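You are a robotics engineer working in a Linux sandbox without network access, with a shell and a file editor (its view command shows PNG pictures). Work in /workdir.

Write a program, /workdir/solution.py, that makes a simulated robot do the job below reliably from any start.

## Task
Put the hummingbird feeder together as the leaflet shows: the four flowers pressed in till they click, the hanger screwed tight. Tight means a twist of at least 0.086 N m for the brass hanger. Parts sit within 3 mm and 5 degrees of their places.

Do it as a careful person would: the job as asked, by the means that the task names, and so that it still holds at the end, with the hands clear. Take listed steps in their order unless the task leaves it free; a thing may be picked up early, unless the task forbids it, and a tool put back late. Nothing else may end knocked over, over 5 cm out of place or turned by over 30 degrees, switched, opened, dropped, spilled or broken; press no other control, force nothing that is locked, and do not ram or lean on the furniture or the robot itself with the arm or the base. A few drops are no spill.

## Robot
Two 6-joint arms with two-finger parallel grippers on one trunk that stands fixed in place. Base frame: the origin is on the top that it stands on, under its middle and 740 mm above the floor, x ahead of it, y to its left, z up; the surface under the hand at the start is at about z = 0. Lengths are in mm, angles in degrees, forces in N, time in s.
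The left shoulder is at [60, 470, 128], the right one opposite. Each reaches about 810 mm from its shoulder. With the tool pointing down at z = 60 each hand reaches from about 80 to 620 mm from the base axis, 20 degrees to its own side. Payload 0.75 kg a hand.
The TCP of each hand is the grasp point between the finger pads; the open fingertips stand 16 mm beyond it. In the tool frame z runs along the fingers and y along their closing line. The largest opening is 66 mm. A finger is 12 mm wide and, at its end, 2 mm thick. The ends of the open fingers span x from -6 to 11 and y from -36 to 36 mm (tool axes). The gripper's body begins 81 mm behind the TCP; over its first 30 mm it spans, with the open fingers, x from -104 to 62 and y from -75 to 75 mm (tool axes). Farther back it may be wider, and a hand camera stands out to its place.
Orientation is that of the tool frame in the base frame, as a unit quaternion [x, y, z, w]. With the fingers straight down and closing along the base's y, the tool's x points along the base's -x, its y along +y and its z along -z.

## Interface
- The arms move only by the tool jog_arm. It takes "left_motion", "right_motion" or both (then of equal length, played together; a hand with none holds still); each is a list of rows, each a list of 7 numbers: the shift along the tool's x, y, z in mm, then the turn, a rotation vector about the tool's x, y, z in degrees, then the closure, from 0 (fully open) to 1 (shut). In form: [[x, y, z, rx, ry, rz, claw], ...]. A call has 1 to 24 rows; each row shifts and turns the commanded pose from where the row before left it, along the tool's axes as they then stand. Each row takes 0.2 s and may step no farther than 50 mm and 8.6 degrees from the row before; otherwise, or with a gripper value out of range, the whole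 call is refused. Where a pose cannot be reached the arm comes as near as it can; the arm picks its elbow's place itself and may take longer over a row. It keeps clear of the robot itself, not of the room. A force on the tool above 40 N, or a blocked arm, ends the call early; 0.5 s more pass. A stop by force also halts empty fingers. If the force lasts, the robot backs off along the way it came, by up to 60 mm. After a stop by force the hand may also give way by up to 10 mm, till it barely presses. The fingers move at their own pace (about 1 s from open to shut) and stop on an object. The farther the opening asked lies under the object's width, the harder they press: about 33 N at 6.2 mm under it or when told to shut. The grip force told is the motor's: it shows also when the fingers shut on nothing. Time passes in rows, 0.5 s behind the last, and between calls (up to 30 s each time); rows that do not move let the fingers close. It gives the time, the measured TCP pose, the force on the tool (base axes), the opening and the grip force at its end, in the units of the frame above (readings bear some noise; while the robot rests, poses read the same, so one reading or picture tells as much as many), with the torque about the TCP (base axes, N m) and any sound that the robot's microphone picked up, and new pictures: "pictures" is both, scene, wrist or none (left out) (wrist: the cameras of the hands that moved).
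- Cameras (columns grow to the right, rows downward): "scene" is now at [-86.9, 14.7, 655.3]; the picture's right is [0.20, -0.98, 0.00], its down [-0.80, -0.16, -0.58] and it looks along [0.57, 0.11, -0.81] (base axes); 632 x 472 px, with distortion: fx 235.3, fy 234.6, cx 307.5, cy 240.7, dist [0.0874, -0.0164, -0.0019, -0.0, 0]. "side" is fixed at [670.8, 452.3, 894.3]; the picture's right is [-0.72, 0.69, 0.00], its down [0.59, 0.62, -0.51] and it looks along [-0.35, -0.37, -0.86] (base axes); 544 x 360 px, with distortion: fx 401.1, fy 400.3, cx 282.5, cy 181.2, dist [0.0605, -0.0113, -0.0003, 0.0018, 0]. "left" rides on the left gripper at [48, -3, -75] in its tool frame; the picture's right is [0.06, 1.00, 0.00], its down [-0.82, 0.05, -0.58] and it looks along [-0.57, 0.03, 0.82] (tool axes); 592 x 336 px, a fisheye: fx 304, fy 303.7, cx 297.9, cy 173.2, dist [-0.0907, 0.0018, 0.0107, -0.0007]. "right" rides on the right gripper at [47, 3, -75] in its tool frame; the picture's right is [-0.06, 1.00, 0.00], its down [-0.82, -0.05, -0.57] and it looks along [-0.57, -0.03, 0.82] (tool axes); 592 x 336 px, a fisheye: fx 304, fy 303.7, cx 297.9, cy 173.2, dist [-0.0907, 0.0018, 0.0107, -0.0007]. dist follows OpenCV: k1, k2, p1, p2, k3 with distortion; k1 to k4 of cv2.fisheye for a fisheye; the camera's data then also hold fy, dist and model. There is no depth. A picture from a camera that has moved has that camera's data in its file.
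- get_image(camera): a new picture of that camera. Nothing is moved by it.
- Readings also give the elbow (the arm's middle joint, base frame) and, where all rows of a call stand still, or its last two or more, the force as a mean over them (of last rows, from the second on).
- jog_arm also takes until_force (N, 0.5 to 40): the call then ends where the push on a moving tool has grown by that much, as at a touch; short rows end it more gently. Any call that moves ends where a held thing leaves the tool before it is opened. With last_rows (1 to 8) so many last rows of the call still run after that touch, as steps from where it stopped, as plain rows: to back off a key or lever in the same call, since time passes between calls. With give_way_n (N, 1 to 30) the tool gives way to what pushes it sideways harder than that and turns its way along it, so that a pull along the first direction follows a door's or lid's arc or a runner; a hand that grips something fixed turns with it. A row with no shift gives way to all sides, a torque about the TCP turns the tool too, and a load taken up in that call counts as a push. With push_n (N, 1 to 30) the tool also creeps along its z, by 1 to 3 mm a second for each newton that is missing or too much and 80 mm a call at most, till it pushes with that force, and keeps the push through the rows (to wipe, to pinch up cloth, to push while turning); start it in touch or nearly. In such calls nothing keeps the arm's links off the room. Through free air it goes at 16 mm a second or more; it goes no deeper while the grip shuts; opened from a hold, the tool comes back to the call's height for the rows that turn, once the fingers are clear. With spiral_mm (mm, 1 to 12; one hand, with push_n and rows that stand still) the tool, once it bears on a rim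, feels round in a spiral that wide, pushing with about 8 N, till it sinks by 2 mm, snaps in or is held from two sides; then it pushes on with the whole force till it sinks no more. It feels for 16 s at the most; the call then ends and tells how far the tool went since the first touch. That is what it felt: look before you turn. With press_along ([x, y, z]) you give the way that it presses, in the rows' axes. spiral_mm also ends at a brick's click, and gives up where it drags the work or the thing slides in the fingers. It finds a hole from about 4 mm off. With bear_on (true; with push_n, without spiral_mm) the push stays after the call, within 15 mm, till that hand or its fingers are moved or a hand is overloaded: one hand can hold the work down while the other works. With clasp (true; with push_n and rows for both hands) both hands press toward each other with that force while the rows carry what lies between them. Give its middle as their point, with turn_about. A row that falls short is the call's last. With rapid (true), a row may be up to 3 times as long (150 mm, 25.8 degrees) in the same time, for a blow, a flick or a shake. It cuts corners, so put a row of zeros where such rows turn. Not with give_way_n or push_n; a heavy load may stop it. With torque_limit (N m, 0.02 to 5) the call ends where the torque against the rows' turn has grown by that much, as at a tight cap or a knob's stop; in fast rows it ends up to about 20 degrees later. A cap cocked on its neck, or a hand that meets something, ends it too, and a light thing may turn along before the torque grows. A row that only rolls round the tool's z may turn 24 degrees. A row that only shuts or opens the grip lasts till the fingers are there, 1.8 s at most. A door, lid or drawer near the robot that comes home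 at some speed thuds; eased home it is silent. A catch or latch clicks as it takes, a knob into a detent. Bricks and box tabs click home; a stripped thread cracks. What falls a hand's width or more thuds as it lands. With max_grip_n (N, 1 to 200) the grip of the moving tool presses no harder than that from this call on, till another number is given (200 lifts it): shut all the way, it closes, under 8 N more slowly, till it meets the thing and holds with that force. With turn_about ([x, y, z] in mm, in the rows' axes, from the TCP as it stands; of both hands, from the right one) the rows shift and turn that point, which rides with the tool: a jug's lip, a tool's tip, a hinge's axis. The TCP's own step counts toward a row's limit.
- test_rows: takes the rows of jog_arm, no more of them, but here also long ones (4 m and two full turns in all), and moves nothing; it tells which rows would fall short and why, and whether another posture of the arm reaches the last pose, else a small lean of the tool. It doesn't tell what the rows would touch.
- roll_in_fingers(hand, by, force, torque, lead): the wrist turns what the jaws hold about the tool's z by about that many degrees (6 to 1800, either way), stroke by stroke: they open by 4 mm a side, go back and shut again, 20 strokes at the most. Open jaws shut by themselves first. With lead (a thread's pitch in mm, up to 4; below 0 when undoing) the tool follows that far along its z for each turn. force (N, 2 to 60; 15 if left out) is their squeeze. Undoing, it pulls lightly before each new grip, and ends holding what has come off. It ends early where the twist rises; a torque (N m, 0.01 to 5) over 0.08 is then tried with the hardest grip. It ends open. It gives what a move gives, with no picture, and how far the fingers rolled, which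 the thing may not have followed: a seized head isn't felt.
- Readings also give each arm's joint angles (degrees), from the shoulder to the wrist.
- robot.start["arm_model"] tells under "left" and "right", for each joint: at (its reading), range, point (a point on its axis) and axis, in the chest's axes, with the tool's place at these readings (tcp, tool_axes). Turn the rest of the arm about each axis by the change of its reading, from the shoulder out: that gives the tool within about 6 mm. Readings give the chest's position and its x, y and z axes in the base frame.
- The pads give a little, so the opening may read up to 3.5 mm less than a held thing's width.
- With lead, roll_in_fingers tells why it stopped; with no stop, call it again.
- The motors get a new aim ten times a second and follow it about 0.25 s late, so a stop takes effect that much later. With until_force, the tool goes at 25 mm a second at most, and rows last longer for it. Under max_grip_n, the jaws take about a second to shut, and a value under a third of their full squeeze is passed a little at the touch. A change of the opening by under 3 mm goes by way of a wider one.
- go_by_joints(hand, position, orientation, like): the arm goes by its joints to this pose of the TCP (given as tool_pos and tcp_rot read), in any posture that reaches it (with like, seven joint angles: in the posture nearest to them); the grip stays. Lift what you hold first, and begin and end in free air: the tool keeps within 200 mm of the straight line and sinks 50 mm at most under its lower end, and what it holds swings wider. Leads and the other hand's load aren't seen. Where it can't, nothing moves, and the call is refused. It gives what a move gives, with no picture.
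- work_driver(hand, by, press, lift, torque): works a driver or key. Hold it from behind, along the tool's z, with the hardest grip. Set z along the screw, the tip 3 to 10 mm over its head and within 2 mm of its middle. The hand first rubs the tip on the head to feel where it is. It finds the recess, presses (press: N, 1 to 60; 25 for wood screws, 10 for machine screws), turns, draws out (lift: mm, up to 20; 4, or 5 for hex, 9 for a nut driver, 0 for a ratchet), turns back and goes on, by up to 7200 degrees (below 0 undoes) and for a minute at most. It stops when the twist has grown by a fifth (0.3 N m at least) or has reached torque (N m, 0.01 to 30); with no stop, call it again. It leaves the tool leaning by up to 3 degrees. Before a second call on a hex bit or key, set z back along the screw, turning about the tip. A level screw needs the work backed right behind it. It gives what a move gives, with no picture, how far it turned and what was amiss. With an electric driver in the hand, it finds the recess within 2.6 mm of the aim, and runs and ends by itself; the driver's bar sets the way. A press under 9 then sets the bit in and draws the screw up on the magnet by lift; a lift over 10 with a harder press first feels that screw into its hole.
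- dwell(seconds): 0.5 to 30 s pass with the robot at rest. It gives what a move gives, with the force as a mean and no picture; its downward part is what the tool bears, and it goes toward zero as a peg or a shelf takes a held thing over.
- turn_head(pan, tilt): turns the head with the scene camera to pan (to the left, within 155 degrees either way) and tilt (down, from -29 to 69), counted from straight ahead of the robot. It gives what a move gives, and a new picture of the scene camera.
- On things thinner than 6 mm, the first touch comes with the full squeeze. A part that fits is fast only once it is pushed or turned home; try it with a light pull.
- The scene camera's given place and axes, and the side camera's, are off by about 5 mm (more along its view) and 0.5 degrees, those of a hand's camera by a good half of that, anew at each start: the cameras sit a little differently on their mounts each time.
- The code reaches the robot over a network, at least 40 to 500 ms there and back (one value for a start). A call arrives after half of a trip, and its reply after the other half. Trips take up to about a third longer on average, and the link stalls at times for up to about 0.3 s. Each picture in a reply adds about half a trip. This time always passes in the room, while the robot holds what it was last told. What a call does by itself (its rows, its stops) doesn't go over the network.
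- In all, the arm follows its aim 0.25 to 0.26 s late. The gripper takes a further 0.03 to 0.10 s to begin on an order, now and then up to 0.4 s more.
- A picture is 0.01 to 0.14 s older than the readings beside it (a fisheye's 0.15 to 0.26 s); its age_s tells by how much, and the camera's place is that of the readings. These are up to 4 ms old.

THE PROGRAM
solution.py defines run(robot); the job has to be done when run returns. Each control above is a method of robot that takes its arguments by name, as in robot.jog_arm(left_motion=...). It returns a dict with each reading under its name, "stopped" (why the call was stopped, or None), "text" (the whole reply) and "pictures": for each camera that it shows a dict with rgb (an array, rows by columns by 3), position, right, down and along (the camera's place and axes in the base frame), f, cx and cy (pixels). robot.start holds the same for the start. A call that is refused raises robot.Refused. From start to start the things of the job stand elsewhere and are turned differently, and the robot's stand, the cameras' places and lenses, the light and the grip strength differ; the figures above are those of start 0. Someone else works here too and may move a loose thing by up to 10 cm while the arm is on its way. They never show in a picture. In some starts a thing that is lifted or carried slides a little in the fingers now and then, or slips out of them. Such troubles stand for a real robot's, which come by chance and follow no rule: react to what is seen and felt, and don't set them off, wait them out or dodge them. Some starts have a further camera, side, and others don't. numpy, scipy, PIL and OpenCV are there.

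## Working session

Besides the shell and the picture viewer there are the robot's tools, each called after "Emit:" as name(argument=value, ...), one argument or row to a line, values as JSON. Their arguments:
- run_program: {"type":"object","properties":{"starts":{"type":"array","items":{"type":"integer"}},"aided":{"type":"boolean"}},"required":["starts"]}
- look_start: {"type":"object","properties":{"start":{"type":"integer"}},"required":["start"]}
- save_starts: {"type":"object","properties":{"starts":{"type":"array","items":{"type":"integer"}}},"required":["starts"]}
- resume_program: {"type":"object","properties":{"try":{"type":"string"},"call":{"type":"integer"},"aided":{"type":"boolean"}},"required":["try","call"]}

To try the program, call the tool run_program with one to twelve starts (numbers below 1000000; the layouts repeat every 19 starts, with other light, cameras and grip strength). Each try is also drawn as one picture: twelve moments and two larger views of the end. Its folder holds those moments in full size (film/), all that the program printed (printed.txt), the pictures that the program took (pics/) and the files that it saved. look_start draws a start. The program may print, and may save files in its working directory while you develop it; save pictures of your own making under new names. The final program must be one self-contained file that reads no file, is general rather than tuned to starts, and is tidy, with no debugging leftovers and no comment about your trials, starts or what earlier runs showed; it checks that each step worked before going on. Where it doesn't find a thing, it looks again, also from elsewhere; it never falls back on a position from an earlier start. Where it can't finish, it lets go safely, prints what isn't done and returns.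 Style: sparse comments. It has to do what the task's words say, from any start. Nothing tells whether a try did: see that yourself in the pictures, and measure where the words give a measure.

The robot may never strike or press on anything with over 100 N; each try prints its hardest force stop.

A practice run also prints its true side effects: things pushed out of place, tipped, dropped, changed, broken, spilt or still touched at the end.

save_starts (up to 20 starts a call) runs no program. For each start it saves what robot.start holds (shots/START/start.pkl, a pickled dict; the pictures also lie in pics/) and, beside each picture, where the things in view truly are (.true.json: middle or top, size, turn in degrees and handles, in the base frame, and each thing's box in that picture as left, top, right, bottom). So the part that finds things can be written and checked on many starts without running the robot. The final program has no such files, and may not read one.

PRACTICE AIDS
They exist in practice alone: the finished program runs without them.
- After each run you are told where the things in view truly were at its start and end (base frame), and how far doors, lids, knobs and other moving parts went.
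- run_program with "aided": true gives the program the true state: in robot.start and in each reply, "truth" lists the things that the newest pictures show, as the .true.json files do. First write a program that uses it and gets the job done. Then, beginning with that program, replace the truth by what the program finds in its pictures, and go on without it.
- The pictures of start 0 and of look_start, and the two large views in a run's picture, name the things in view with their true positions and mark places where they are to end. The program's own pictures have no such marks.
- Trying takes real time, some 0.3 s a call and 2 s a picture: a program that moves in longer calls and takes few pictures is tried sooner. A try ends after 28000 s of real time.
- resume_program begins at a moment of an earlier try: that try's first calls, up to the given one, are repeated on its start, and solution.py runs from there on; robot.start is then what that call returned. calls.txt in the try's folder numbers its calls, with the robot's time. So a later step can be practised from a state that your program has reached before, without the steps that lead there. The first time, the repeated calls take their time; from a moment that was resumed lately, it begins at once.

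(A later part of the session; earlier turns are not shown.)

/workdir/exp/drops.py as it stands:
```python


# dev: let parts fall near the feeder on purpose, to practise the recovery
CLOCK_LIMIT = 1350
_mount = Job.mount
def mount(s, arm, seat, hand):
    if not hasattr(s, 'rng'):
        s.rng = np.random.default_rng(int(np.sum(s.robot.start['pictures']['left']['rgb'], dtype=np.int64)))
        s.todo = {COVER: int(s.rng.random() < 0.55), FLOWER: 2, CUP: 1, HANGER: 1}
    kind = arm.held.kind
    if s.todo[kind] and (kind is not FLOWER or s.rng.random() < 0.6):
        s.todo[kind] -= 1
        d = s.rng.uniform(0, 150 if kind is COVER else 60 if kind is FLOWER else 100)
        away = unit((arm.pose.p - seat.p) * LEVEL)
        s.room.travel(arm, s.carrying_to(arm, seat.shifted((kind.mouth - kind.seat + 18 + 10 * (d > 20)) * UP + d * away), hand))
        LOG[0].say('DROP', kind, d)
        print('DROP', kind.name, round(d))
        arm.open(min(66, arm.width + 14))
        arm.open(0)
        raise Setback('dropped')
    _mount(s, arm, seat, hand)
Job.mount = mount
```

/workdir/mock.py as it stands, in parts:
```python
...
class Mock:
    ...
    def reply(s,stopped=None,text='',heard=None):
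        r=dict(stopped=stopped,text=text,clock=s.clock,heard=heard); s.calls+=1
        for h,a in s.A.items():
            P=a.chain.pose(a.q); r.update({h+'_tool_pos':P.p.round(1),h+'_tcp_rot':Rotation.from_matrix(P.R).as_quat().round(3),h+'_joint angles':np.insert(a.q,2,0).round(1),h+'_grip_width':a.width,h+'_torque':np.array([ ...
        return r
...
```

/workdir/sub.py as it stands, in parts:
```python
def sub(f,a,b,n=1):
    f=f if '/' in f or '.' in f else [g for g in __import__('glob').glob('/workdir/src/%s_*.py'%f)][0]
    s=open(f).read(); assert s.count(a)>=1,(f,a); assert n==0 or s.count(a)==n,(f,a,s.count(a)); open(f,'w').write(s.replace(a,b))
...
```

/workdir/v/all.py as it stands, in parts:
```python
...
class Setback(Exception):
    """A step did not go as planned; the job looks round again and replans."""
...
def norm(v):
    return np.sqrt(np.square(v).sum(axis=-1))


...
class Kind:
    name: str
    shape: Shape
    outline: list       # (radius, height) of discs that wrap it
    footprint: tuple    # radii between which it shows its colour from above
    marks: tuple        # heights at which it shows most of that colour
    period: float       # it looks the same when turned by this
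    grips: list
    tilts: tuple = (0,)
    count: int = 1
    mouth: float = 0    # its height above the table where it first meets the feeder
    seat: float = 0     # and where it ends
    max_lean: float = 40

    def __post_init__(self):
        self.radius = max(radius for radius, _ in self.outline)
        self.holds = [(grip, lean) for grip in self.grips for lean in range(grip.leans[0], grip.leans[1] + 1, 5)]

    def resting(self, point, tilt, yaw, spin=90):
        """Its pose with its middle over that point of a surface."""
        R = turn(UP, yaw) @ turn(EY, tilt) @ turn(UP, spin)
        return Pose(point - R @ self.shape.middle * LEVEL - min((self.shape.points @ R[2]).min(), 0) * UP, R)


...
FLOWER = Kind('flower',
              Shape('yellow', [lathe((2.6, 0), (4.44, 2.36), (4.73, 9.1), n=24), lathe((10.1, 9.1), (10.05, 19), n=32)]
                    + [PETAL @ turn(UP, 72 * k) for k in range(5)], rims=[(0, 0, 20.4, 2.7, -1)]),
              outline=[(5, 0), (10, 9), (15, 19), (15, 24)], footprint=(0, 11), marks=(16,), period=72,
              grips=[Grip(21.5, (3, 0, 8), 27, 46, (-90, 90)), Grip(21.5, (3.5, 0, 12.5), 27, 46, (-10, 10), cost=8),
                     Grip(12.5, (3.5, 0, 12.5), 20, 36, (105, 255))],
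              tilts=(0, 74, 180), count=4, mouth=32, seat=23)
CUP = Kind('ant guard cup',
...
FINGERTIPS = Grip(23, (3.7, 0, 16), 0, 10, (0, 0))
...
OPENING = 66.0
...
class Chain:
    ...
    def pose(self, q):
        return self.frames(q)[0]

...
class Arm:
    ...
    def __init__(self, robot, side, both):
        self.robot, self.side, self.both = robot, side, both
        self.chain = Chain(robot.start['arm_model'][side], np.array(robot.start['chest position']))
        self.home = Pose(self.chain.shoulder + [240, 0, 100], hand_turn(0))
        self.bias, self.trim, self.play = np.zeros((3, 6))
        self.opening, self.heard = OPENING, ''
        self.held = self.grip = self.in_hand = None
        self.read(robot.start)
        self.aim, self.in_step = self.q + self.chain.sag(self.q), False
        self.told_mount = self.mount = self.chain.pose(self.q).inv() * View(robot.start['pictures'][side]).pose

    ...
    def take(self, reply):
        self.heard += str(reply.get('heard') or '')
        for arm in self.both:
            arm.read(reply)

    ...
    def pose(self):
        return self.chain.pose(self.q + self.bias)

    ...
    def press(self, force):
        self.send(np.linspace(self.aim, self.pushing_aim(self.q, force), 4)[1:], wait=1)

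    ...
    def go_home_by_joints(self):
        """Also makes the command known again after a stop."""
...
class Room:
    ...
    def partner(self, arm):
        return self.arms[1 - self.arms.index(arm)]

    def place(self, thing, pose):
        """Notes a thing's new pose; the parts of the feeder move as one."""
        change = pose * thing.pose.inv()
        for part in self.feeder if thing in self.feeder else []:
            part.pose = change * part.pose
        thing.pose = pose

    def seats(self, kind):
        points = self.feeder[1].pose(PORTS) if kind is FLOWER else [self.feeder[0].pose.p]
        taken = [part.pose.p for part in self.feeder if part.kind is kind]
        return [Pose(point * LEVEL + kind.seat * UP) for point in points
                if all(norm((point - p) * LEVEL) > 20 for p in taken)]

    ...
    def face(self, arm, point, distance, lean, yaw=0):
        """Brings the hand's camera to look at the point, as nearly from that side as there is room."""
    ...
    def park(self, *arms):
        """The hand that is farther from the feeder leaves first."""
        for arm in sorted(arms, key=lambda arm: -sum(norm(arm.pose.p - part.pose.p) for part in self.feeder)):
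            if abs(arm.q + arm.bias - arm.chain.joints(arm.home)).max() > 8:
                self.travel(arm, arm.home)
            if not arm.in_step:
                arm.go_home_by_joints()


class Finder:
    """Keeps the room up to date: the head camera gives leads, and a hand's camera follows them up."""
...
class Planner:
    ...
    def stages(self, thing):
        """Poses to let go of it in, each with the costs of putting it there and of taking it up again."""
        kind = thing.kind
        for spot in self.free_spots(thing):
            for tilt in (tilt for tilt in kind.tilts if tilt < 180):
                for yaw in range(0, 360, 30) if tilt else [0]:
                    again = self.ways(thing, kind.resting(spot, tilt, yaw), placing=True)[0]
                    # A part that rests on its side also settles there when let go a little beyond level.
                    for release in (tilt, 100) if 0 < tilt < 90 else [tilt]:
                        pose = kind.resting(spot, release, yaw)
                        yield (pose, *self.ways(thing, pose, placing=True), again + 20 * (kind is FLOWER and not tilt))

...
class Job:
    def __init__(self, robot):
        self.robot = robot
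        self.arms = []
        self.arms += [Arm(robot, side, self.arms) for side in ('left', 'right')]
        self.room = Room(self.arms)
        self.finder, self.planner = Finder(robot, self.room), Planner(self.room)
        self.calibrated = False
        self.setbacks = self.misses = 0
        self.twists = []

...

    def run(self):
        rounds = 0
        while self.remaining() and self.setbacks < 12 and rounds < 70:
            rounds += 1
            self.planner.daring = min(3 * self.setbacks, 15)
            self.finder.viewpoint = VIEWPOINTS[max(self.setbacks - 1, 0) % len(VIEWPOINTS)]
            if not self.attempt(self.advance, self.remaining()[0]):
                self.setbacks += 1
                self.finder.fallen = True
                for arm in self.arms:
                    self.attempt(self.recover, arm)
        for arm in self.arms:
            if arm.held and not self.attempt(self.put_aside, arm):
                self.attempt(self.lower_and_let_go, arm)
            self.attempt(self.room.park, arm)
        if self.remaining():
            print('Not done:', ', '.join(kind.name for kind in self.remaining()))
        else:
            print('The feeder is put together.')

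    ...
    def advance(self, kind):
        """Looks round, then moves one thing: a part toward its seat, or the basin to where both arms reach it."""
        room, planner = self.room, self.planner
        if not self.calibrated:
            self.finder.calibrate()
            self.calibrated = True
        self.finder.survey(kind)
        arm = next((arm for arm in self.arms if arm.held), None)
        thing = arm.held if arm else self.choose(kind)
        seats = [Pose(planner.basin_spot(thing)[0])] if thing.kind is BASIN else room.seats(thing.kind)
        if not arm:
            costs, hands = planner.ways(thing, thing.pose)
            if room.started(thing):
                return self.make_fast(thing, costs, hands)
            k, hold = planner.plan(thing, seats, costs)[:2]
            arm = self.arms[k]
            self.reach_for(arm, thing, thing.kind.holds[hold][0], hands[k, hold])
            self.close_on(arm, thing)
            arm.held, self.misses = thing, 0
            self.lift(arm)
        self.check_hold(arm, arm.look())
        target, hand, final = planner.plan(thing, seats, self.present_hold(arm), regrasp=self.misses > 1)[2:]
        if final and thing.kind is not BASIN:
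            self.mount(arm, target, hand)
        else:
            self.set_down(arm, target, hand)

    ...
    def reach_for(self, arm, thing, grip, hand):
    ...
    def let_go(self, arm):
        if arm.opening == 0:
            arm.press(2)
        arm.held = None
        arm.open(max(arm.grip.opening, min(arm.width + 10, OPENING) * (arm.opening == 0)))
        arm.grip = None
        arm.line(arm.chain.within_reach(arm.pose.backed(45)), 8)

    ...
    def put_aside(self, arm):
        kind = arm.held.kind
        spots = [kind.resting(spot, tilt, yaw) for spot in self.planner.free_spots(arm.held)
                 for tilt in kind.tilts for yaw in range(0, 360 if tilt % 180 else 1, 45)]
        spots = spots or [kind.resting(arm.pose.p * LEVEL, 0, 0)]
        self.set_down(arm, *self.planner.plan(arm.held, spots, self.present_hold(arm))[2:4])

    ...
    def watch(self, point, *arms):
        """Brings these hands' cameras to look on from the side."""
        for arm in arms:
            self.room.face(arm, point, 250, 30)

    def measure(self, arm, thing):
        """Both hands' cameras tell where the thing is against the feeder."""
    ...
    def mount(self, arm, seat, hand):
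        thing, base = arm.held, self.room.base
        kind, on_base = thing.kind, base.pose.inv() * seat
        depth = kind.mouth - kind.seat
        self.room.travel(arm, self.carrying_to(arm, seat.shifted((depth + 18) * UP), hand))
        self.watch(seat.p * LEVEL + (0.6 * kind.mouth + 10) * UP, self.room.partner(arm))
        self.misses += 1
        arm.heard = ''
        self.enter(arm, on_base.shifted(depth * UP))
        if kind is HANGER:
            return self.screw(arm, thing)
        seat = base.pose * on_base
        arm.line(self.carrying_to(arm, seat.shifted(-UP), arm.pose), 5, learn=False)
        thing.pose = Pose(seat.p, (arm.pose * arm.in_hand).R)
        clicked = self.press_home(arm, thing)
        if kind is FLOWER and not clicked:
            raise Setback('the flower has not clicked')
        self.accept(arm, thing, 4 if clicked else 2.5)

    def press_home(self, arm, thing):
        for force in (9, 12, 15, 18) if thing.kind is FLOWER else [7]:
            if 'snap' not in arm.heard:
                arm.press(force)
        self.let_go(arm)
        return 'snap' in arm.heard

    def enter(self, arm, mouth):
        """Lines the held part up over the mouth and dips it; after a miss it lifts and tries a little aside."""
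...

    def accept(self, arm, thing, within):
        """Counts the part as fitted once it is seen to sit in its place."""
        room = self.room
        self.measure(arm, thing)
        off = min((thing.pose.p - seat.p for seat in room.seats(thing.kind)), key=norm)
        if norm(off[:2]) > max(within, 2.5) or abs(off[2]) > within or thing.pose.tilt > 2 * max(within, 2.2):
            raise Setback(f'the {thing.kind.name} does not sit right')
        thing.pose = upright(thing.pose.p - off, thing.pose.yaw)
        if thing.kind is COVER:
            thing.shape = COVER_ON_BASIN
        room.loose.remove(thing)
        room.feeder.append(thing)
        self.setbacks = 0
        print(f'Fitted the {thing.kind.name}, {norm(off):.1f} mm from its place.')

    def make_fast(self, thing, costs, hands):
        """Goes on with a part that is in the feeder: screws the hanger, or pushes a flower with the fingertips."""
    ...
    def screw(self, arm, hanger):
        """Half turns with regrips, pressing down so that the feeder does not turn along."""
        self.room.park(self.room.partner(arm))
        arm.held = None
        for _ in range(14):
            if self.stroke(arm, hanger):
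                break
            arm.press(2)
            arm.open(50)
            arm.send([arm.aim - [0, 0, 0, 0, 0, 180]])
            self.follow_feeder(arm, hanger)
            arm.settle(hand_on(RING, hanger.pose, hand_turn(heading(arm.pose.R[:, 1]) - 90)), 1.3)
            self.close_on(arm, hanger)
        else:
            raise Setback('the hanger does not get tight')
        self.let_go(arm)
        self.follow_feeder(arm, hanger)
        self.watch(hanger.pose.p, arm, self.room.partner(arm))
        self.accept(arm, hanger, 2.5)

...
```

```bash
cd /workdir; cat sub.py; cat > e2.py <<'E'
from sub import *
sub('c',"tilts=(0, 74, 180), count=4","tilts=(0, 74, 51, 180), count=4")
sub('c',"    tilts: tuple = (0,)\n","    tilts: tuple = (0,)     # at which it can rest; it is only ever laid down at the first two\n")
sub('f',"for tilt in (tilt for tilt in kind.tilts if tilt < 180):","for tilt in kind.tilts[:2]:")
sub('g',"for tilt in kind.tilts for yaw in range(0, 360 if tilt % 180 else 1, 45)]","for tilt in kind.tilts[:2] for yaw in range(0, 360 if tilt else 1, 45)]")
sub('e',"""            if not arm.in_step:
                arm.go_home_by_joints()
""","""            if not arm.in_step:
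                arm.go_home_by_joints()
            if not arm.grip:
                arm.opening = OPENING
""")
sub('d',"""        self.opening, self.heard = OPENING, ''
""","""        self.opening, self.clicks = OPENING, 0
""")
sub('d',"""        self.heard += str(reply.get('heard') or '')
""","""        self.clicks += 'snap' in str(reply.get('heard'))
""")
sub('g',"""        self.setbacks = self.misses = 0
""","""        self.setbacks = self.misses = self.earlier_clicks = 0
""")
sub('g',"""    def run(self):
        rounds = 0
""","""    def new_clicks(self):
        return sum(arm.clicks for arm in self.arms) - self.earlier_clicks

    def run(self):
        rounds = 0
""")
sub('g',"""            arm.held, self.misses = thing, 0
""","""            arm.held, self.misses = thing, 0
            self.earlier_clicks += self.new_clicks()
""")
sub('g',"""            self.room.face(arm, point, 250, 30)
""","""            self.room.face(arm, point, 250, 30, self.finder.viewpoint[1])
""")
sub('g',"""        arm.heard = ''
        self.enter(""","""        self.enter(""")
sub('g',"""        clicked = self.press_home(arm, thing)
        if kind is FLOWER and not clicked:
            raise Setback('the flower has not clicked')
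        self.accept(arm, thing, 4 if clicked else 2.5)

    def press_home(self, arm, thing):
        for force in (9, 12, 15, 18) if thing.kind is FLOWER else [7]:
            if 'snap' not in arm.heard:
                arm.press(force)
        self.let_go(arm)
        return 'snap' in arm.heard
""","""        self.press_home(arm, thing)
        self.accept(arm, thing)

    def press_home(self, arm, thing):
        \"\"\"A flower is pressed till it clicks, and harder after each setback.\"\"\"
        for force in range(9, min(19 + 3 * self.setbacks, 25), 3) if thing.kind is FLOWER else [7]:
            arm.press(force)
            if self.new_clicks():
                break
        self.let_go(arm)
        if thing.kind is FLOWER and not self.new_clicks() and (arm.opening > 10 or self.setbacks < 4):
            raise Setback('the flower has not clicked')
""")
sub('g',"""    def accept(self, arm, thing, within):
        \"\"\"Counts the part as fitted once it is seen to sit in its place.\"\"\"
        room = self.room
        self.measure(arm, thing)
        off = min((thing.pose.p - seat.p for seat in room.seats(thing.kind)), key=norm)
        if norm(off[:2]) > max(within, 2.5) or abs(off[2]) > within or thing.pose.tilt > 2 * max(within, 2.2):
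""","""    def accept(self, arm, thing):
        \"\"\"Counts the part as fitted once it is seen in its place. A click tells more than the pictures' depth.\"\"\"
        room = self.room
        self.measure(arm, thing)
        off = min((thing.pose.p - seat.p for seat in room.seats(thing.kind)), key=norm)
        aside, above, tilt = (4, 7, 10) if thing.kind is FLOWER and self.new_clicks() else (2.5, 2.5, 5)
        if norm(off[:2]) > aside or abs(off[2]) > above or thing.pose.tilt > tilt:
""")
sub('g',"""        self.setbacks = 0
        print(f'Fitted the {thing.kind.name}, {norm(off):.1f} mm from its place.')
""","""        self.setbacks = 0
        self.earlier_clicks += self.new_clicks()
        print(f'Fitted the {thing.kind.name}, seen {norm(off):.1f} mm from its place.')
""")
sub('g',"""        arm.heard = ''
        self.reach_for(""","""        self.reach_for(""")
sub('g',"""        clicked = self.press_home(arm, thing)
        self.watch(thing.pose.p, self.room.partner(arm))
        self.accept(arm, thing, 4 if clicked else 1.2)
""","""        self.press_home(arm, thing)
        self.watch(thing.pose.p, self.room.partner(arm))
        self.accept(arm, thing)
""")
sub('g',"self.accept(arm, hanger, 2.5)","self.accept(arm, hanger)")
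E
python e2.py; grep -n "heard\|accept\|press_home" exp/logger.py exp/drops.py mock.py; cat exp/logger.py
```

```text
def sub(f,a,b,n=1):
    f=f if '/' in f or '.' in f else [g for g in __import__('glob').glob('/workdir/src/%s_*.py'%f)][0]
    s=open(f).read(); assert s.count(a)>=1,(f,a); assert n==0 or s.count(a)==n,(f,a,s.count(a)); open(f,'w').write(s.replace(a,b))
def between(f,a,b,new):
    f=[g for g in __import__('glob').glob('/workdir/src/%s_*.py'%f)][0]
    s=open(f).read(); assert s.count(a)==1,(f,a,s.count(a)); i=s.index(a); j=s.index(b,i+1) if b else len(s); open(f,'w').write(s[:i]+new+s[j:])
exp/logger.py:93:for _n in 'advance reach_for close_on lift set_down let_go recover put_aside lower_and_let_go mount enter line_up accept make_fast screw stroke'.split():
exp/logger.py:116:trace(Arm, 'press', False, lambda r, s, force: (s, force, s.pose, 'F', np.array(LOG[0].last[s.side + '_wrist_force']), s.heard))
mock.py:19:            a=Arm.__new__(Arm); a.side=h; a.heard=''; a.chain=Chain(st['arm_model'][h],np.array(st['chest position'])); a.read(st)
mock.py:25:    def reply(s,stopped=None,text='',heard=None):
mock.py:26:        r=dict(stopped=stopped,text=text,clock=s.clock,heard=heard); s.calls+=1
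mock.py:73:        a.q=aim-a.play-a.chain.sag(aim)*1.1; a.force=0; t=a.held; heard=None; a.wob=getattr(a,'wob',np.zeros(6))
mock.py:88:            if k is FLOWER and inside and a.force>6 and t not in s.on: s.on.append(t); heard='snap'
mock.py:95:                if norm(e[:2])<7 and e[2]<-3: u.pose=upright(u.pose.p*LEVEL+23*UP,u.pose.yaw); s.on.append(u); heard='snap'
mock.py:100:        return heard
mock.py:113:        a=s.A['left' if left_motion else 'right']; rows=np.array(left_motion or right_motion); heard=None; json.dumps(left_motion or right_motion)
mock.py:131:            heard=s.step(a,aim) or heard
mock.py:141:        return s.reply(heard=heard)


import pickle, time, traceback
CLOCK_LIMIT = 1100


class Logged:
    def __init__(s, robot, out=None):
        s.robot, s.start, s.Refused, s.log, s.pics, s.arms, s.last = robot, robot.start, robot.Refused, [], [], [], robot.start
        s.out, s.depth, s.seen, s.keep = out or open('notes.txt', 'w'), 0, [], out is None

    def __getattr__(s, name):
        def call(**k):
            if s.last.get('clock', 0) > CLOCK_LIMIT: raise TimeoutError('clock')
            r = getattr(s.robot, name)(**k)
            if 'left_tool_pos' in r:
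                s.last = {a: b for a, b in r.items() if a not in ('pictures', 'text')}
                s.log.append(dict(call=name, args=k, r=s.last, aim={a.side: a.aim.copy() for a in s.arms}, play={a.side: a.play.copy() for a in s.arms}, trim={a.side: a.trim.copy() for a in s.arms}))
                extra = [l for l in r['text'].split('\n') if l and not l.startswith(('left_', 'right_', 'clock', 'chest', 'head pan', 'left joints allow', 'right joints allow', 'truth'))]
                if extra and name != 'turn_head': s.say('>>', ' | '.join(extra)[:400])
            else:
                s.log.append(dict(call=name, args=k))
            for h, p in (r.get('pictures') or {}).items():
                pic = {a: b for a, b in p.items() if a != 'rgb'}
                pic['jpg'] = cv2.imencode('.jpg', p['rgb'][..., ::-1], [cv2.IMWRITE_JPEG_QUALITY, 96, cv2.IMWRITE_JPEG_SAMPLING_FACTOR, 0x111111])[1]
                p['n'] = len(s.pics)
                s.pics.append(dict(h=h, pic=pic, truth=r.get('truth'), r=s.last, n=len(s.log), bias={a.side: a.bias.copy() for a in s.arms}, mount={a.side: a.mount.__dict__ for a in s.arms}, fits=[]))
            if r.get('truth'): s.seen = r['truth']
            return r
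        return call

    def say(s, *a):
        with np.printoptions(precision=1, suppress=True, linewidth=200):
            print('[%d %.0fs p%d]' % (len(s.log), s.last.get('clock', 0), len(s.pics) - 1) + ' ' * s.depth, *[text(x) for x in a], file=s.out, flush=True)

    def save(s, name='log.pkl'):
        pickle.dump(dict(log=s.log, pics=s.pics, start={a: b for a, b in s.start.items() if a != 'pictures'}), open(name, 'wb'))


def text(x):
    if isinstance(x, (float, np.floating)): return '%.2f' % x
    if isinstance(x, Arm): return x.side
    if isinstance(x, Kind): return x.name
    if isinstance(x, Thing): return x.kind.name.split()[-1] + text(x.pose)
    if isinstance(x, Pose): return '<%d poses>' % len(x) if x.p.ndim > 1 else '<%.1f %.1f %.1f y%.0f t%.1f>' % (*x.p, x.yaw, x.tilt)
    if isinstance(x, Fit): return 'fit%s %.2f/%d' % (text(x.pose), x.share, x.count)
    if isinstance(x, Grip): return 'grip%.0f' % x.height
    if isinstance(x, View): return 'p%s' % x.n
    if isinstance(x, (list, tuple)): return '(' + ' '.join(text(y) for y in x) + ')'
    if isinstance(x, np.ndarray) and x.size > 8: return '..'
    return str(x)


LOG = [None]


def trace(owner, name, before=True, after=None):
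    orig = owner[name] if isinstance(owner, dict) else getattr(owner, name)
    skip = 0 if isinstance(owner, dict) else 1 - (owner is Arm)
    def wrapper(*a, **k):
        L = LOG[0]
        if before: L.say(name, *a[skip:])
        L.depth += 1
        try:
            r = orig(*a, **k)
        except Setback as e:
            if not hasattr(e, 'told'): e.told = L.say('SETBACK', str(e))
            raise
        finally:
            L.depth -= 1
        if after: L.say(name, '->', *after(r, *a))
        return r
    if isinstance(owner, dict): owner[name] = wrapper
    else: setattr(owner, name, wrapper)


def note_fit(view, kind, found):
    if view.n is not None: LOG[0].pics[view.n]['fits'].append((kind.name.split()[-1] if found.shape is not COVER_ON_BASIN else 'feeder', found.pose.__dict__, view.pose.__dict__, found.share, found.count))
    return view, kind, found


def true(thing):
    near = [t for t in LOG[0].seen if thing.kind.name.split()[-1] == t['name'].split()[-1]]
    if not near: return ''
    t = min(near, key=lambda t: norm(np.array(t['centre']) - thing.pose(thing.kind.shape.middle)))
    return 'true', np.array(t['centre']), t['yaw'], t['tilt'], t['foot_top_z'], 'err', thing.pose(thing.kind.shape.middle) - t['centre']


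_view_init = View.__init__
def view_init(s, picture):
    _view_init(s, picture); s.n = picture.get('n')
View.__init__ = view_init
for _n in 'advance reach_for close_on lift set_down let_go recover put_aside lower_and_let_go mount enter line_up accept make_fast screw stroke'.split():
    if hasattr(Job, _n): trace(Job, _n)
_attempt = Job.attempt
def attempt(s, action, *a):
    def wrapped(*a):
        try: action(*a)
        except (ValueError, cv2.error):
            LOG[0].say('SETBACK BUG', traceback.format_exc()); raise
    return _attempt(s, wrapped, *a)
Job.attempt = attempt
trace(Job, 'follow_feeder', False, lambda r, s, arm, hanger: (hanger, true(hanger)))
trace(Job, 'check_hold', False, lambda r, s, arm, view: (*note_fit(view, arm.held.kind, r), 'in hand', arm.in_hand, 'w', arm.width))
trace(Job, 'measure', False, lambda r, s, arm, thing: (thing, s.room.base, 'rel', s.room.base.pose.inv() * thing.pose, true(thing), true(s.room.base)))
trace(Planner, 'plan', False, lambda r, s, thing, *a: (r[0], thing.kind.holds[r[1]], *r[2:]))
trace(Planner, 'basin_spot', False, lambda r, *a: r)
for _n in 'survey inspect forget calibrate'.split(): trace(Finder, _n)
trace(Finder, 'register', False, lambda r, s, thing, sights: (thing, true(thing), *([a.bias for a in s.room.arms] if thing.kind in (BASIN, COVER) else [])))
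trace(Calibration, 'solve', False, lambda r, s: (r,))
trace(Room, 'find_board', False, lambda r, s, view: ('board', s.board))
trace(Room, 'travel', False, lambda r, s, arm, goal: (arm, goal, 'err', goal.error_to(arm.pose) * [1, 1, 1, 57.3, 57.3, 57.3], arm.q))
trace(Arm, 'line', False, lambda r, s, goal, *a: (s, goal, 'err', goal.error_to(s.pose) * [1, 1, 1, 57.3, 57.3, 57.3], 'F', np.array(LOG[0].last[s.side + '_wrist_force'])))
trace(Arm, 'nudge', False, lambda r, s, point, shift: (s, shift, s.pose(s.in_hand.p) - point - shift))
trace(Arm, 'dip', False, lambda r, s, point, depth: (s, depth, s.pose(s.in_hand.p) - point, 'F', np.array(LOG[0].last[s.side + '_wrist_force'])))
trace(Arm, 'press', False, lambda r, s, force: (s, force, s.pose, 'F', np.array(LOG[0].last[s.side + '_wrist_force']), s.heard))
trace(Arm, 'open', False, lambda r, s, width: (s, width, s.width))
trace(Arm, 'find_fingers', False, lambda r, s: (s, s.mount.p - s.told_mount.p))
trace(globals(), 'locate', False, lambda r, view, thing, *a: note_fit(view, thing.kind, r))
trace(globals(), 'recognise', False, lambda r, view, kinds, point, *a: (point, note_fit(view, *r) if r else None))
_send = Arm.send
def send(s, aims, wait=2):
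    _send(s, aims, wait)
    if s.grip is HANGER.grips[0] and not s.held and s.opening == 0 and len(aims): LOG[0].say('tw', s.q[5], s.twist, s.pose.p, 'F', np.array(LOG[0].last[s.side + '_wrist_force']), s.width)
Arm.send = send


def run(robot, out=None):
    robot = LOG[0] = Logged(robot, out)
    job = Job(robot)
    robot.arms = job.arms
    try:
        job.run()
    except Exception:
        robot.say(traceback.format_exc())
        print(traceback.format_exc()[-200:])
    if out is None: robot.save()
    return job
```

```bash
cd /workdir; cat > e2.py <<'E'
from sub import *
sub('g',"""        self.let_go(arm)
        if thing.kind is FLOWER and not self.new_clicks() and (arm.opening > 10 or self.setbacks < 4):
""","""        pushed_hardest = arm.grip is FINGERTIPS and self.setbacks > 2
        self.let_go(arm)
        if thing.kind is FLOWER and not (self.new_clicks() or pushed_hardest):
""")
sub('exp/logger.py',"s.heard))","s.clicks))")
sub('mock.py',"a.heard=''; ","")
E
python e2.py; cat mk.sh; python t38.py; time ./mk.sh 0.02 1 2 16 4 10; cat v/mock_a.txt v/mock_b.txt | tail -40
```

```text
#!/bin/bash
# mk.sh slip shoves starts... : two mock processes, output in v/mock_a.txt, v/mock_b.txt
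export OMP_NUM_THREADS=1 OPENBLAS_NUM_THREADS=1; s=$1; h=$2; shift 2; a=(); b=(); i=0
for n in "$@"; do if (( i++ % 2 )); then b+=($n); else a+=($n); fi; done
python3 -u mock.py $s $h ${a[@]} > v/mock_a.txt 2>&1 &
sleep 1; python3 -u mock.py $s $h ${b[@]} > v/mock_b.txt 2>&1; wait
Counter({110: 59, 120: 3})
Fitted the flower, seen 0.3 mm from its place.
   grasp right basin [-0.72 -0.35  0.89] lean 0 world 0 q [ 72.   7. 113.   3.  60.   0.]
   SLIP OUT basin
   put basin tilt 0 low 1.2 [221.8    2.33   0.  ]
Setback: the right arm stopped: the held thing left the tool
   TOUCH 111 right basin -3.0 [221.92   3.24  71.27] None
   grasp right flower [-1.4   1.1   0.16] lean -40 world 34 q [ 56.  50.  57.  37.  61. -74.]
   SLIP OUT flower
Setback: the right arm stopped: the held thing left the tool
   grasp right flower [-0.84  0.07  0.43] lean -0 world 0 q [  60.   40.   68.    3.   72. -106.]
Fitted the flower, seen 0.3 mm from its place.
   grasp right flower [-0.89 -0.92  0.3 ] lean 15 world 15 q [46. 51. 50.  5. 65. -3.]
Fitted the flower, seen 0.2 mm from its place.
   grasp right flower [-0.52  0.75  0.62] lean 0 world 0 q [32. 31. 84.  3. 65. 28.]
   SLIDE
Fitted the flower, seen 0.1 mm from its place.
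   grasp left ant guard cup [-0.61  0.2   0.71] lean 0 world 0 q [-81.  14. 114.  -1.  53. -34.]
   SLIP OUT ant guard cup
Setback: the left arm stopped: the held thing left the tool
   grasp left basin [-0.4   0.1   1.39] lean 0 world 0 q [-70.  32.  75.  -1.  74. -33.]
Setback: the ant guard cup is not properly gripped
   put basin tilt 0 low 0.8 [220.9    2.19   0.  ]
   grasp left basin [-0.74 -0.1   1.38] lean 0 world 0 q [-70.  32.  75.  -1.  74.  57.]
Setback: the ant guard cup is not properly gripped
   put basin tilt 0 low 0.3 [221.41   0.73   0.  ]
Setback: the ant guard cup is not where it was
Setback: the ant guard cup is not where it was
Setback: the ant guard cup is not where it was
   grasp right basin [-0.51 -0.07  2.55] lean 5 world 5 q [ 70.  29.  79.   6.  68. -39.]
Setback: the ant guard cup is not properly gripped
   put basin tilt 0 low -0.0 [222.62   0.74   0.  ]
Setback: the ant guard cup is not where it was
Setback: the ant guard cup is not where it was
Setback: the ant guard cup is not where it was
   grasp right basin [ 0.27 -0.1   1.88] lean -0 world 0 q [  72.   31.   75.    3.   74. -117.]
Setback: the ant guard cup is not properly gripped
   put basin tilt 0 low 0.2 [223.67  -0.95   0.  ]
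Setback: the ant guard cup is not where it was
Not done: ant guard cup, hanger
== end 10 on 7 turned 0 clock 797 calls 311 pics 170 real 71 bias err 0.4
real	2m12.602s
user	3m38.164s
sys	0m3.315s
```

```bash
cd /workdir; grep "== end" v/mock_a.txt v/mock_b.txt; sed -n 40,175p mock.py; ls v | grep -i mock
```

```text
v/mock_a.txt:== end 2 on 8 turned 1656 clock 726 calls 316 pics 147 real 49 bias err 0.4
v/mock_a.txt:== end 4 on 8 turned 1636 clock 738 calls 330 pics 151 real 42 bias err 0.43
v/mock_b.txt:== end 16 on 7 turned 0 clock 669 calls 262 pics 157 real 61 bias err 0.44
v/mock_b.txt:== end 10 on 7 turned 0 clock 797 calls 311 pics 170 real 71 bias err 0.4
            for i in range(14):
                for j in range(9): poly(s.leaf([[-210+30*(i+u),-96+10*(j+w),30*(j+w)] for u in (0,1) for w in (0,1)]),[(230,230,220),(170,40,40),(215,180,50)][(i+2*j)%3])
        poly(s.board(BOARD.points),(190,140,95))
        def key(t): return (t not in s.on[:2] and not (t.kind in (BASIN,COVER) and t.pose.p[2]<5), t.kind is not BASIN, t.pose.p[2]>40, -norm(t.pose.p-v.pose.p))
        def shape(S,P,c):
            for hull in S.hulls: poly(P(hull),(45,70,45) if S.shows_top_only(P.inv()(v.pose.p)) else c)
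            for hull in S.top or []: poly(P(hull),c)
            for line,r in S.tubes:
                X=P(line); side=unit(np.cross(np.gradient(X,axis=0),X-v.pose.p))*r
                for k in range(0,len(X)-1,3): k2=min(k+3,len(X)-1); poly(np.array([X[k]+side[k],X[k]-side[k],X[k2]+side[k2],X[k2]-side[k2]]),c)
            if (P.inv()(v.pose.p))[2]>25:
                for x,y,z,r,o in S.rims: poly(P(circle(r,z)+[x,y,0]),c if o>0 else tuple(int(u*.55) for u in c))
        for t in sorted(s.things,key=key):
            S=t.kind.shape; shape(S,t.pose,COL[t.kind])
            if S.drum: poly(t.pose(lathe((73,0),(73,30))),(215,220,230))
            if t is s.on[-1 if len(s.on)<2 else 1]: poly(s.basin.pose(BASIN.shape.inset.points),COL[HANGER])
        for a in s.A.values(): shape(fingers(a.width),a.pose,(25,25,28))
        im=cv2.GaussianBlur(cv2.resize(im,(W,H),interpolation=cv2.INTER_AREA),(0,0),.6)+s.rng.normal(size=(H,W,1))
        p.update(rgb=np.uint8(np.clip(im,0,255)),position=told.p,right=told.R[:,0].round(4),down=told.R[:,1].round(4),along=told.R[:,2].round(4)); s.lastpic=p['rgb']; return p
    def get_image(s,camera): s.clock+=.4; return dict(pictures={camera:s.picture(camera)})
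    def turn_head(s,pan,tilt): s.clock+=1; return dict(s.reply(),pictures={'scene':s.picture('scene')})
    def go_by_joints(s,hand,position,orientation,like):
        a=s.A[hand]; a.cmd=Pose(position,Rotation.from_quat(orientation).as_matrix()); s.step(a,a.chain.joints(a.cmd)); s.clock+=2; return s.reply()
    def put(s,t,P):
        D=P*t.pose.inv()
        for u in (s.on[1:] if t is s.basin else []): u.pose=D*u.pose
        t.pose=P
    def mouth(s,t):
        k=t.kind
        if k is BASIN or (k is FLOWER and len(s.on)<2): return None,0
        pts=s.on[1].pose(PORTS) if k is FLOWER else s.basin.pose.p[None]; d=norm((pts-t.pose.p)*LEVEL); return pts[np.argmin(d)]*LEVEL,d.min()
    def step(s,a,aim):
        a.play=np.clip(a.play+aim-a.aim,-a.chain.band(aim)*1.15,a.chain.band(aim)*1.15); moved=abs(aim-a.aim)>1e-3; a.aim=aim
        a.q=aim-a.play-a.chain.sag(aim)*1.1; a.force=0; t=a.held; heard=None; a.wob=getattr(a,'wob',np.zeros(6))
        if moved.any(): a.wob=np.where(moved,s.rng.normal(size=6)*.04,a.wob); a.wob[4]=s.rng.normal()*.15
        a.q=a.q+a.wob
        if t:
            old=t.pose; s.put(t,a.pose*a.in_hand); m,d=s.mouth(t); k=t.kind; shift=np.zeros(3); inside=t in s.on[1:] or (m is not None and norm((old.p-m)*LEVEL)<3 and old.p[2]<k.mouth-.3)
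            low=t.pose(k.shape.points)[:,2].min(); floor=t.pose.p[2]-low
            if m is not None and (d<14 or inside):
                if inside or d<(2.4 if k is FLOWER else 1.0):
                    floor=k.seat if k is not HANGER else max(70.3,74.3-s.turned/400)
                    if t.pose.p[2]<k.mouth-.3: shift=(m-t.pose.p)*LEVEL
                else: floor=k.mouth
            shift[2]=max(-9*(t in s.on[1:] and k in (HANGER,FLOWER)),floor-t.pose.p[2]); ax=[0,1,2] if shift[:2].any() and shift[2] else [0,1] if shift[:2].any() else [2]
            if shift.any():
                Jp=a.chain.jacobian(a.q+a.bias,t.pose.p)[ax]; F=np.zeros(3); F[ax]=np.linalg.solve(Jp/STIFFNESS@Jp.T,shift[ax]); a.force=F[2]
                a.q=a.q+F[ax]@Jp/STIFFNESS; s.put(t,a.pose*a.in_hand)
            if k is FLOWER and inside and a.force>6 and t not in s.on: s.on.append(t); heard='snap'
            if k is HANGER and inside:
                s.turned=max(0,s.turned-wrap(t.pose.yaw-old.yaw)); a.twist=.08+np.clip((s.turned-1600)*.0085,0,.25)
                if s.turned>100 and t not in s.on: s.on.append(t)
        for u in s.things:
            if not t and 0<a.opening<12 and u.kind is FLOWER and u not in s.on and len(s.on)>1 and s.mouth(u)[1]<2 and u.pose.p[2]<26:
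                e=a.pose([3.7,0,16])-u.pose(23*UP)
                if norm(e[:2])<7 and e[2]<-3: u.pose=upright(u.pose.p*LEVEL+23*UP,u.pose.yaw); s.on.append(u); heard='snap'
        o=hand_balls(a.width); s.room.loose=[u for u in s.things if u is not t and not (t is s.basin and u in s.on) and not (norm(u.pose(u.kind.grips[0].height*UP)-a.pose.p)<45 and a.opening>0 and u.kind in (HANGER,BASIN,COVER,CUP))]
        if t and not (m is not None and (d<14 or inside)): o=np.vstack([o,balls(a.in_hand(lathe(*t.kind.outline,n=16)),-1)])
        g=np.r_[s.room.gaps(a.pose,o),s.room.gap_to_partner(a,a.pose,o)]; names=['table','leaflet','board','pole']+['base']*4+[u.kind.name for u in s.room.loose]+['partner']
        if g.min()<-2 and (names[np.argmin(g)],s.calls//5) not in s.bad: s.bad.add((names[np.argmin(g)],s.calls//5)); print('   TOUCH',s.calls,a.side,names[np.argmin(g)],g.min().round(1),a.pose.p,t and t.kind.name)
        return heard
    def drop(s,a,tumble=False):
        a.play=np.clip(a.aim-a.chain.sag(a.aim)*1.1-a.q,-a.chain.band(a.aim)*1.15,a.chain.band(a.aim)*1.15); t,a.held=a.held,None; k=t.kind; m,d=s.mouth(t); P=t.pose
        if m is not None and d<2 and P.p[2]<k.mouth-1:
            t.pose=upright(m+(P.p[2] if k is HANGER else k.seat+(2 if k is FLOWER and t not in s.on else 0))*UP,P.yaw)
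            if k in (COVER,CUP) and t not in s.on: s.on.append(t)
            return
        c=P(k.shape.middle)*LEVEL; tilt=0 if P.tilt<10 or len(k.tilts)==1 else 180 if P.tilt>125 and 180 in k.tilts else k.tilts[1]
        if tumble and len(k.tilts)>1: tilt=s.rng.choice(k.tilts); c=c+s.rng.normal(size=3)*LEVEL*20
        else: print('   put',k.name,'tilt %.0f low %.1f'%(P.tilt,P(k.shape.points)[:,2].min()),c)
        z=16 if s.room.from_board(c[None])[0]<0 else 32 if len(s.on)>1 and k is not BASIN and norm(c-s.basin.pose.p)<75 else 0
        s.put(t,k.resting(c+z*UP,tilt,(s.rng.random()*360 if tumble else heading(P.axis)) if tilt%180 else P.yaw-90))
    def jog_arm(s,left_motion=None,right_motion=None):
        a=s.A['left' if left_motion else 'right']; rows=np.array(left_motion or right_motion); heard=None; json.dumps(left_motion or right_motion)
        assert 1<=len(rows)<=24 and (norm(rows[:,:3])<=50).all() and ((norm(rows[:,3:6])<=8.6)|((abs(rows[:,:5]).max(1)==0)&(abs(rows[:,5])<=24))).all() and 0<=rows[0,6]<=1,rows
        s.clock+=.8+.2*len(rows)
        for r in rows:
            o=66*(1-r[6])
            if o==0 and a.opening>0:
                a.width=0
                for t in s.things:
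                    for g in t.kind.grips:
                        e=a.pose.inv()(t.pose(g.height*UP))-g.pinch; ax=(a.pose.inv()*t.pose).axis; lean=np.degrees(np.arctan2(-ax[0],-ax[2]))
                        if not a.held and abs(e[0])<4.5 and abs(e[1])<8 and abs(e[2])<4 and min(abs(wrap(lean-l)) for gg,l in t.kind.holds if gg is g)<8:
                            a.held=t; a.width=g.width; a.in_hand=(a.pose.inv()*t.pose).shifted(-e*EY)
                            if not (t.kind is HANGER and s.turned): print('   grasp',a.side,t.kind.name,e,'lean %.0f world %.0f'%(lean,angle(a.pose.axis,-UP)),'q',a.q.round())
            elif o>0:
                if a.held: s.drop(a)
                a.width=o
            a.opening=o; a.cmd=a.cmd*Pose(r[:3],exp(np.radians(r[3:6]))); aim=a.chain.joints(a.cmd,a.aim[5])
            if not ((aim>a.chain.low-[0,0,2.9,0,0,0])&(aim<a.chain.high)).all(): a.cmd=a.chain.pose(a.aim); print('   LIMIT',aim); return s.reply(text='out of reach')
            heard=s.step(a,aim) or heard
            if a.held and a.held not in s.on[1:] and a.force==0 and r[:6].any() and s.rng.random()<s.slip:
                if s.rng.random()<.4: print('   SLIP OUT',a.held.kind.name); s.drop(a,True); a.width=0; return s.reply(stopped='the held thing left the tool')
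                print('   SLIDE'); P=Pose([3,0,8]); a.in_hand=P*Pose(s.rng.normal(size=3)*[1.5,0,1.5],turn(EY,s.rng.normal()*6))*P.inv()*a.in_hand
            if s.shove and not a.held:
                for t in s.things:
                    if t not in s.on[1:] and 70<norm(t.pose.p-a.pose.p)<150 and s.rng.random()<.01:
                        for _ in range(30):
                            d=turn(UP,s.rng.random()*360)@EX*70; s.room.loose=[u for u in s.things if u is not t and not (t is s.basin and u in s.on)]
                            if s.room.gaps(Pose(t.pose.p*LEVEL+d),balls(-200*UP,t.kind.radius))[1:].min()>10 and t.pose.p[2]<10: print('   SHOVE',t.kind.name); s.put(t,t.pose.shifted(d)); s.shove-=1; break
        return s.reply(heard=heard)
if __name__=='__main__':
    import dev; exec(open('exp/logger.py').read(),dev.__dict__)
    slip,shove=float(sys.argv[1]),int(sys.argv[2])
    for n in map(int,sys.argv[3:]):
        t0=time.time(); print('== start',n); m=Mock(n,slip,shove); os.makedirs('v/m%d'%n,exist_ok=True); J=dev.run(m,open('v/m%d/notes.txt'%n,'w')); dev.LOG[0].save('v/m%d/log.pkl'%n)
        print('== end',n,'on',len(m.on),'turned %.0f'%m.turned,'clock %.0f calls %d pics %d real %.0f'%(m.clock,m.calls,m.npics,time.time()-t0),'bias err',max(abs(a.bias-m.A[a.side].bias).max() for a in J.arms).round(2),flush=True)
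mock.png
mock_a.txt
mock_b.txt
```

```bash
cd /workdir; grep -n "SLIP\|Setback\|Fitted\|== " v/mock_b.txt | head -50; grep -n "SETBACK" v/m16/notes.txt | head; 
```

```text
1:== start 16
2:Setback: the views of the basin do not agree
6:Fitted the cover, seen 0.1 mm from its place.
9:Fitted the flower, seen 0.0 mm from its place.
12:Fitted the flower, seen 0.1 mm from its place.
14:Fitted the flower, seen 0.1 mm from its place.
16:Fitted the flower, seen 0.2 mm from its place.
19:Setback: the cover is not to be seen
20:Setback: the ant guard cup is not where it was
22:Setback: the ant guard cup is not properly gripped
24:Setback: the ant guard cup is not where it was
25:Setback: the ant guard cup is not where it was
27:Setback: the ant guard cup is not properly gripped
30:Setback: the ant guard cup is not properly gripped
32:Setback: the ant guard cup is not where it was
33:Setback: the ant guard cup is not where it was
35:Setback: the ant guard cup is not properly gripped
38:Setback: the ant guard cup is not properly gripped
40:Setback: the ant guard cup is not where it was
42:== end 16 on 7 turned 0 clock 669 calls 262 pics 157 real 61 bias err 0.44
43:== start 10
45:Setback: the basin is not properly gripped
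50:Fitted the cover, seen 0.2 mm from its place.
54:Fitted the flower, seen 0.3 mm from its place.
56:   SLIP OUT basin
58:Setback: the right arm stopped: the held thing left the tool
61:   SLIP OUT flower
62:Setback: the right arm stopped: the held thing left the tool
64:Fitted the flower, seen 0.3 mm from its place.
66:Fitted the flower, seen 0.2 mm from its place.
69:Fitted the flower, seen 0.1 mm from its place.
71:   SLIP OUT ant guard cup
72:Setback: the left arm stopped: the held thing left the tool
74:Setback: the ant guard cup is not properly gripped
77:Setback: the ant guard cup is not properly gripped
79:Setback: the ant guard cup is not where it was
80:Setback: the ant guard cup is not where it was
81:Setback: the ant guard cup is not where it was
83:Setback: the ant guard cup is not properly gripped
85:Setback: the ant guard cup is not where it was
86:Setback: the ant guard cup is not where it was
87:Setback: the ant guard cup is not where it was
89:Setback: the ant guard cup is not properly gripped
91:Setback: the ant guard cup is not where it was
93:== end 10 on 7 turned 0 clock 797 calls 311 pics 170 real 71 bias err 0.4
33:[21 32s p9]   SETBACK the views of the basin do not agree
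460:[263 410s p110]     SETBACK the cover is not to be seen
483:[272 427s p114]   SETBACK the ant guard cup is not where it was
508:[286 449s p119]   SETBACK the ant guard cup is not properly gripped
528:[296 473s p122]   SETBACK the ant guard cup is not where it was
547:[305 496s p125]   SETBACK the ant guard cup is not where it was
575:[322 527s p130]   SETBACK the ant guard cup is not properly gripped
600:[336 550s p135]   SETBACK the ant guard cup is not properly gripped
620:[346 572s p138]   SETBACK the ant guard cup is not where it was
639:[355 594s p141]   SETBACK the ant guard cup is not where it was
```

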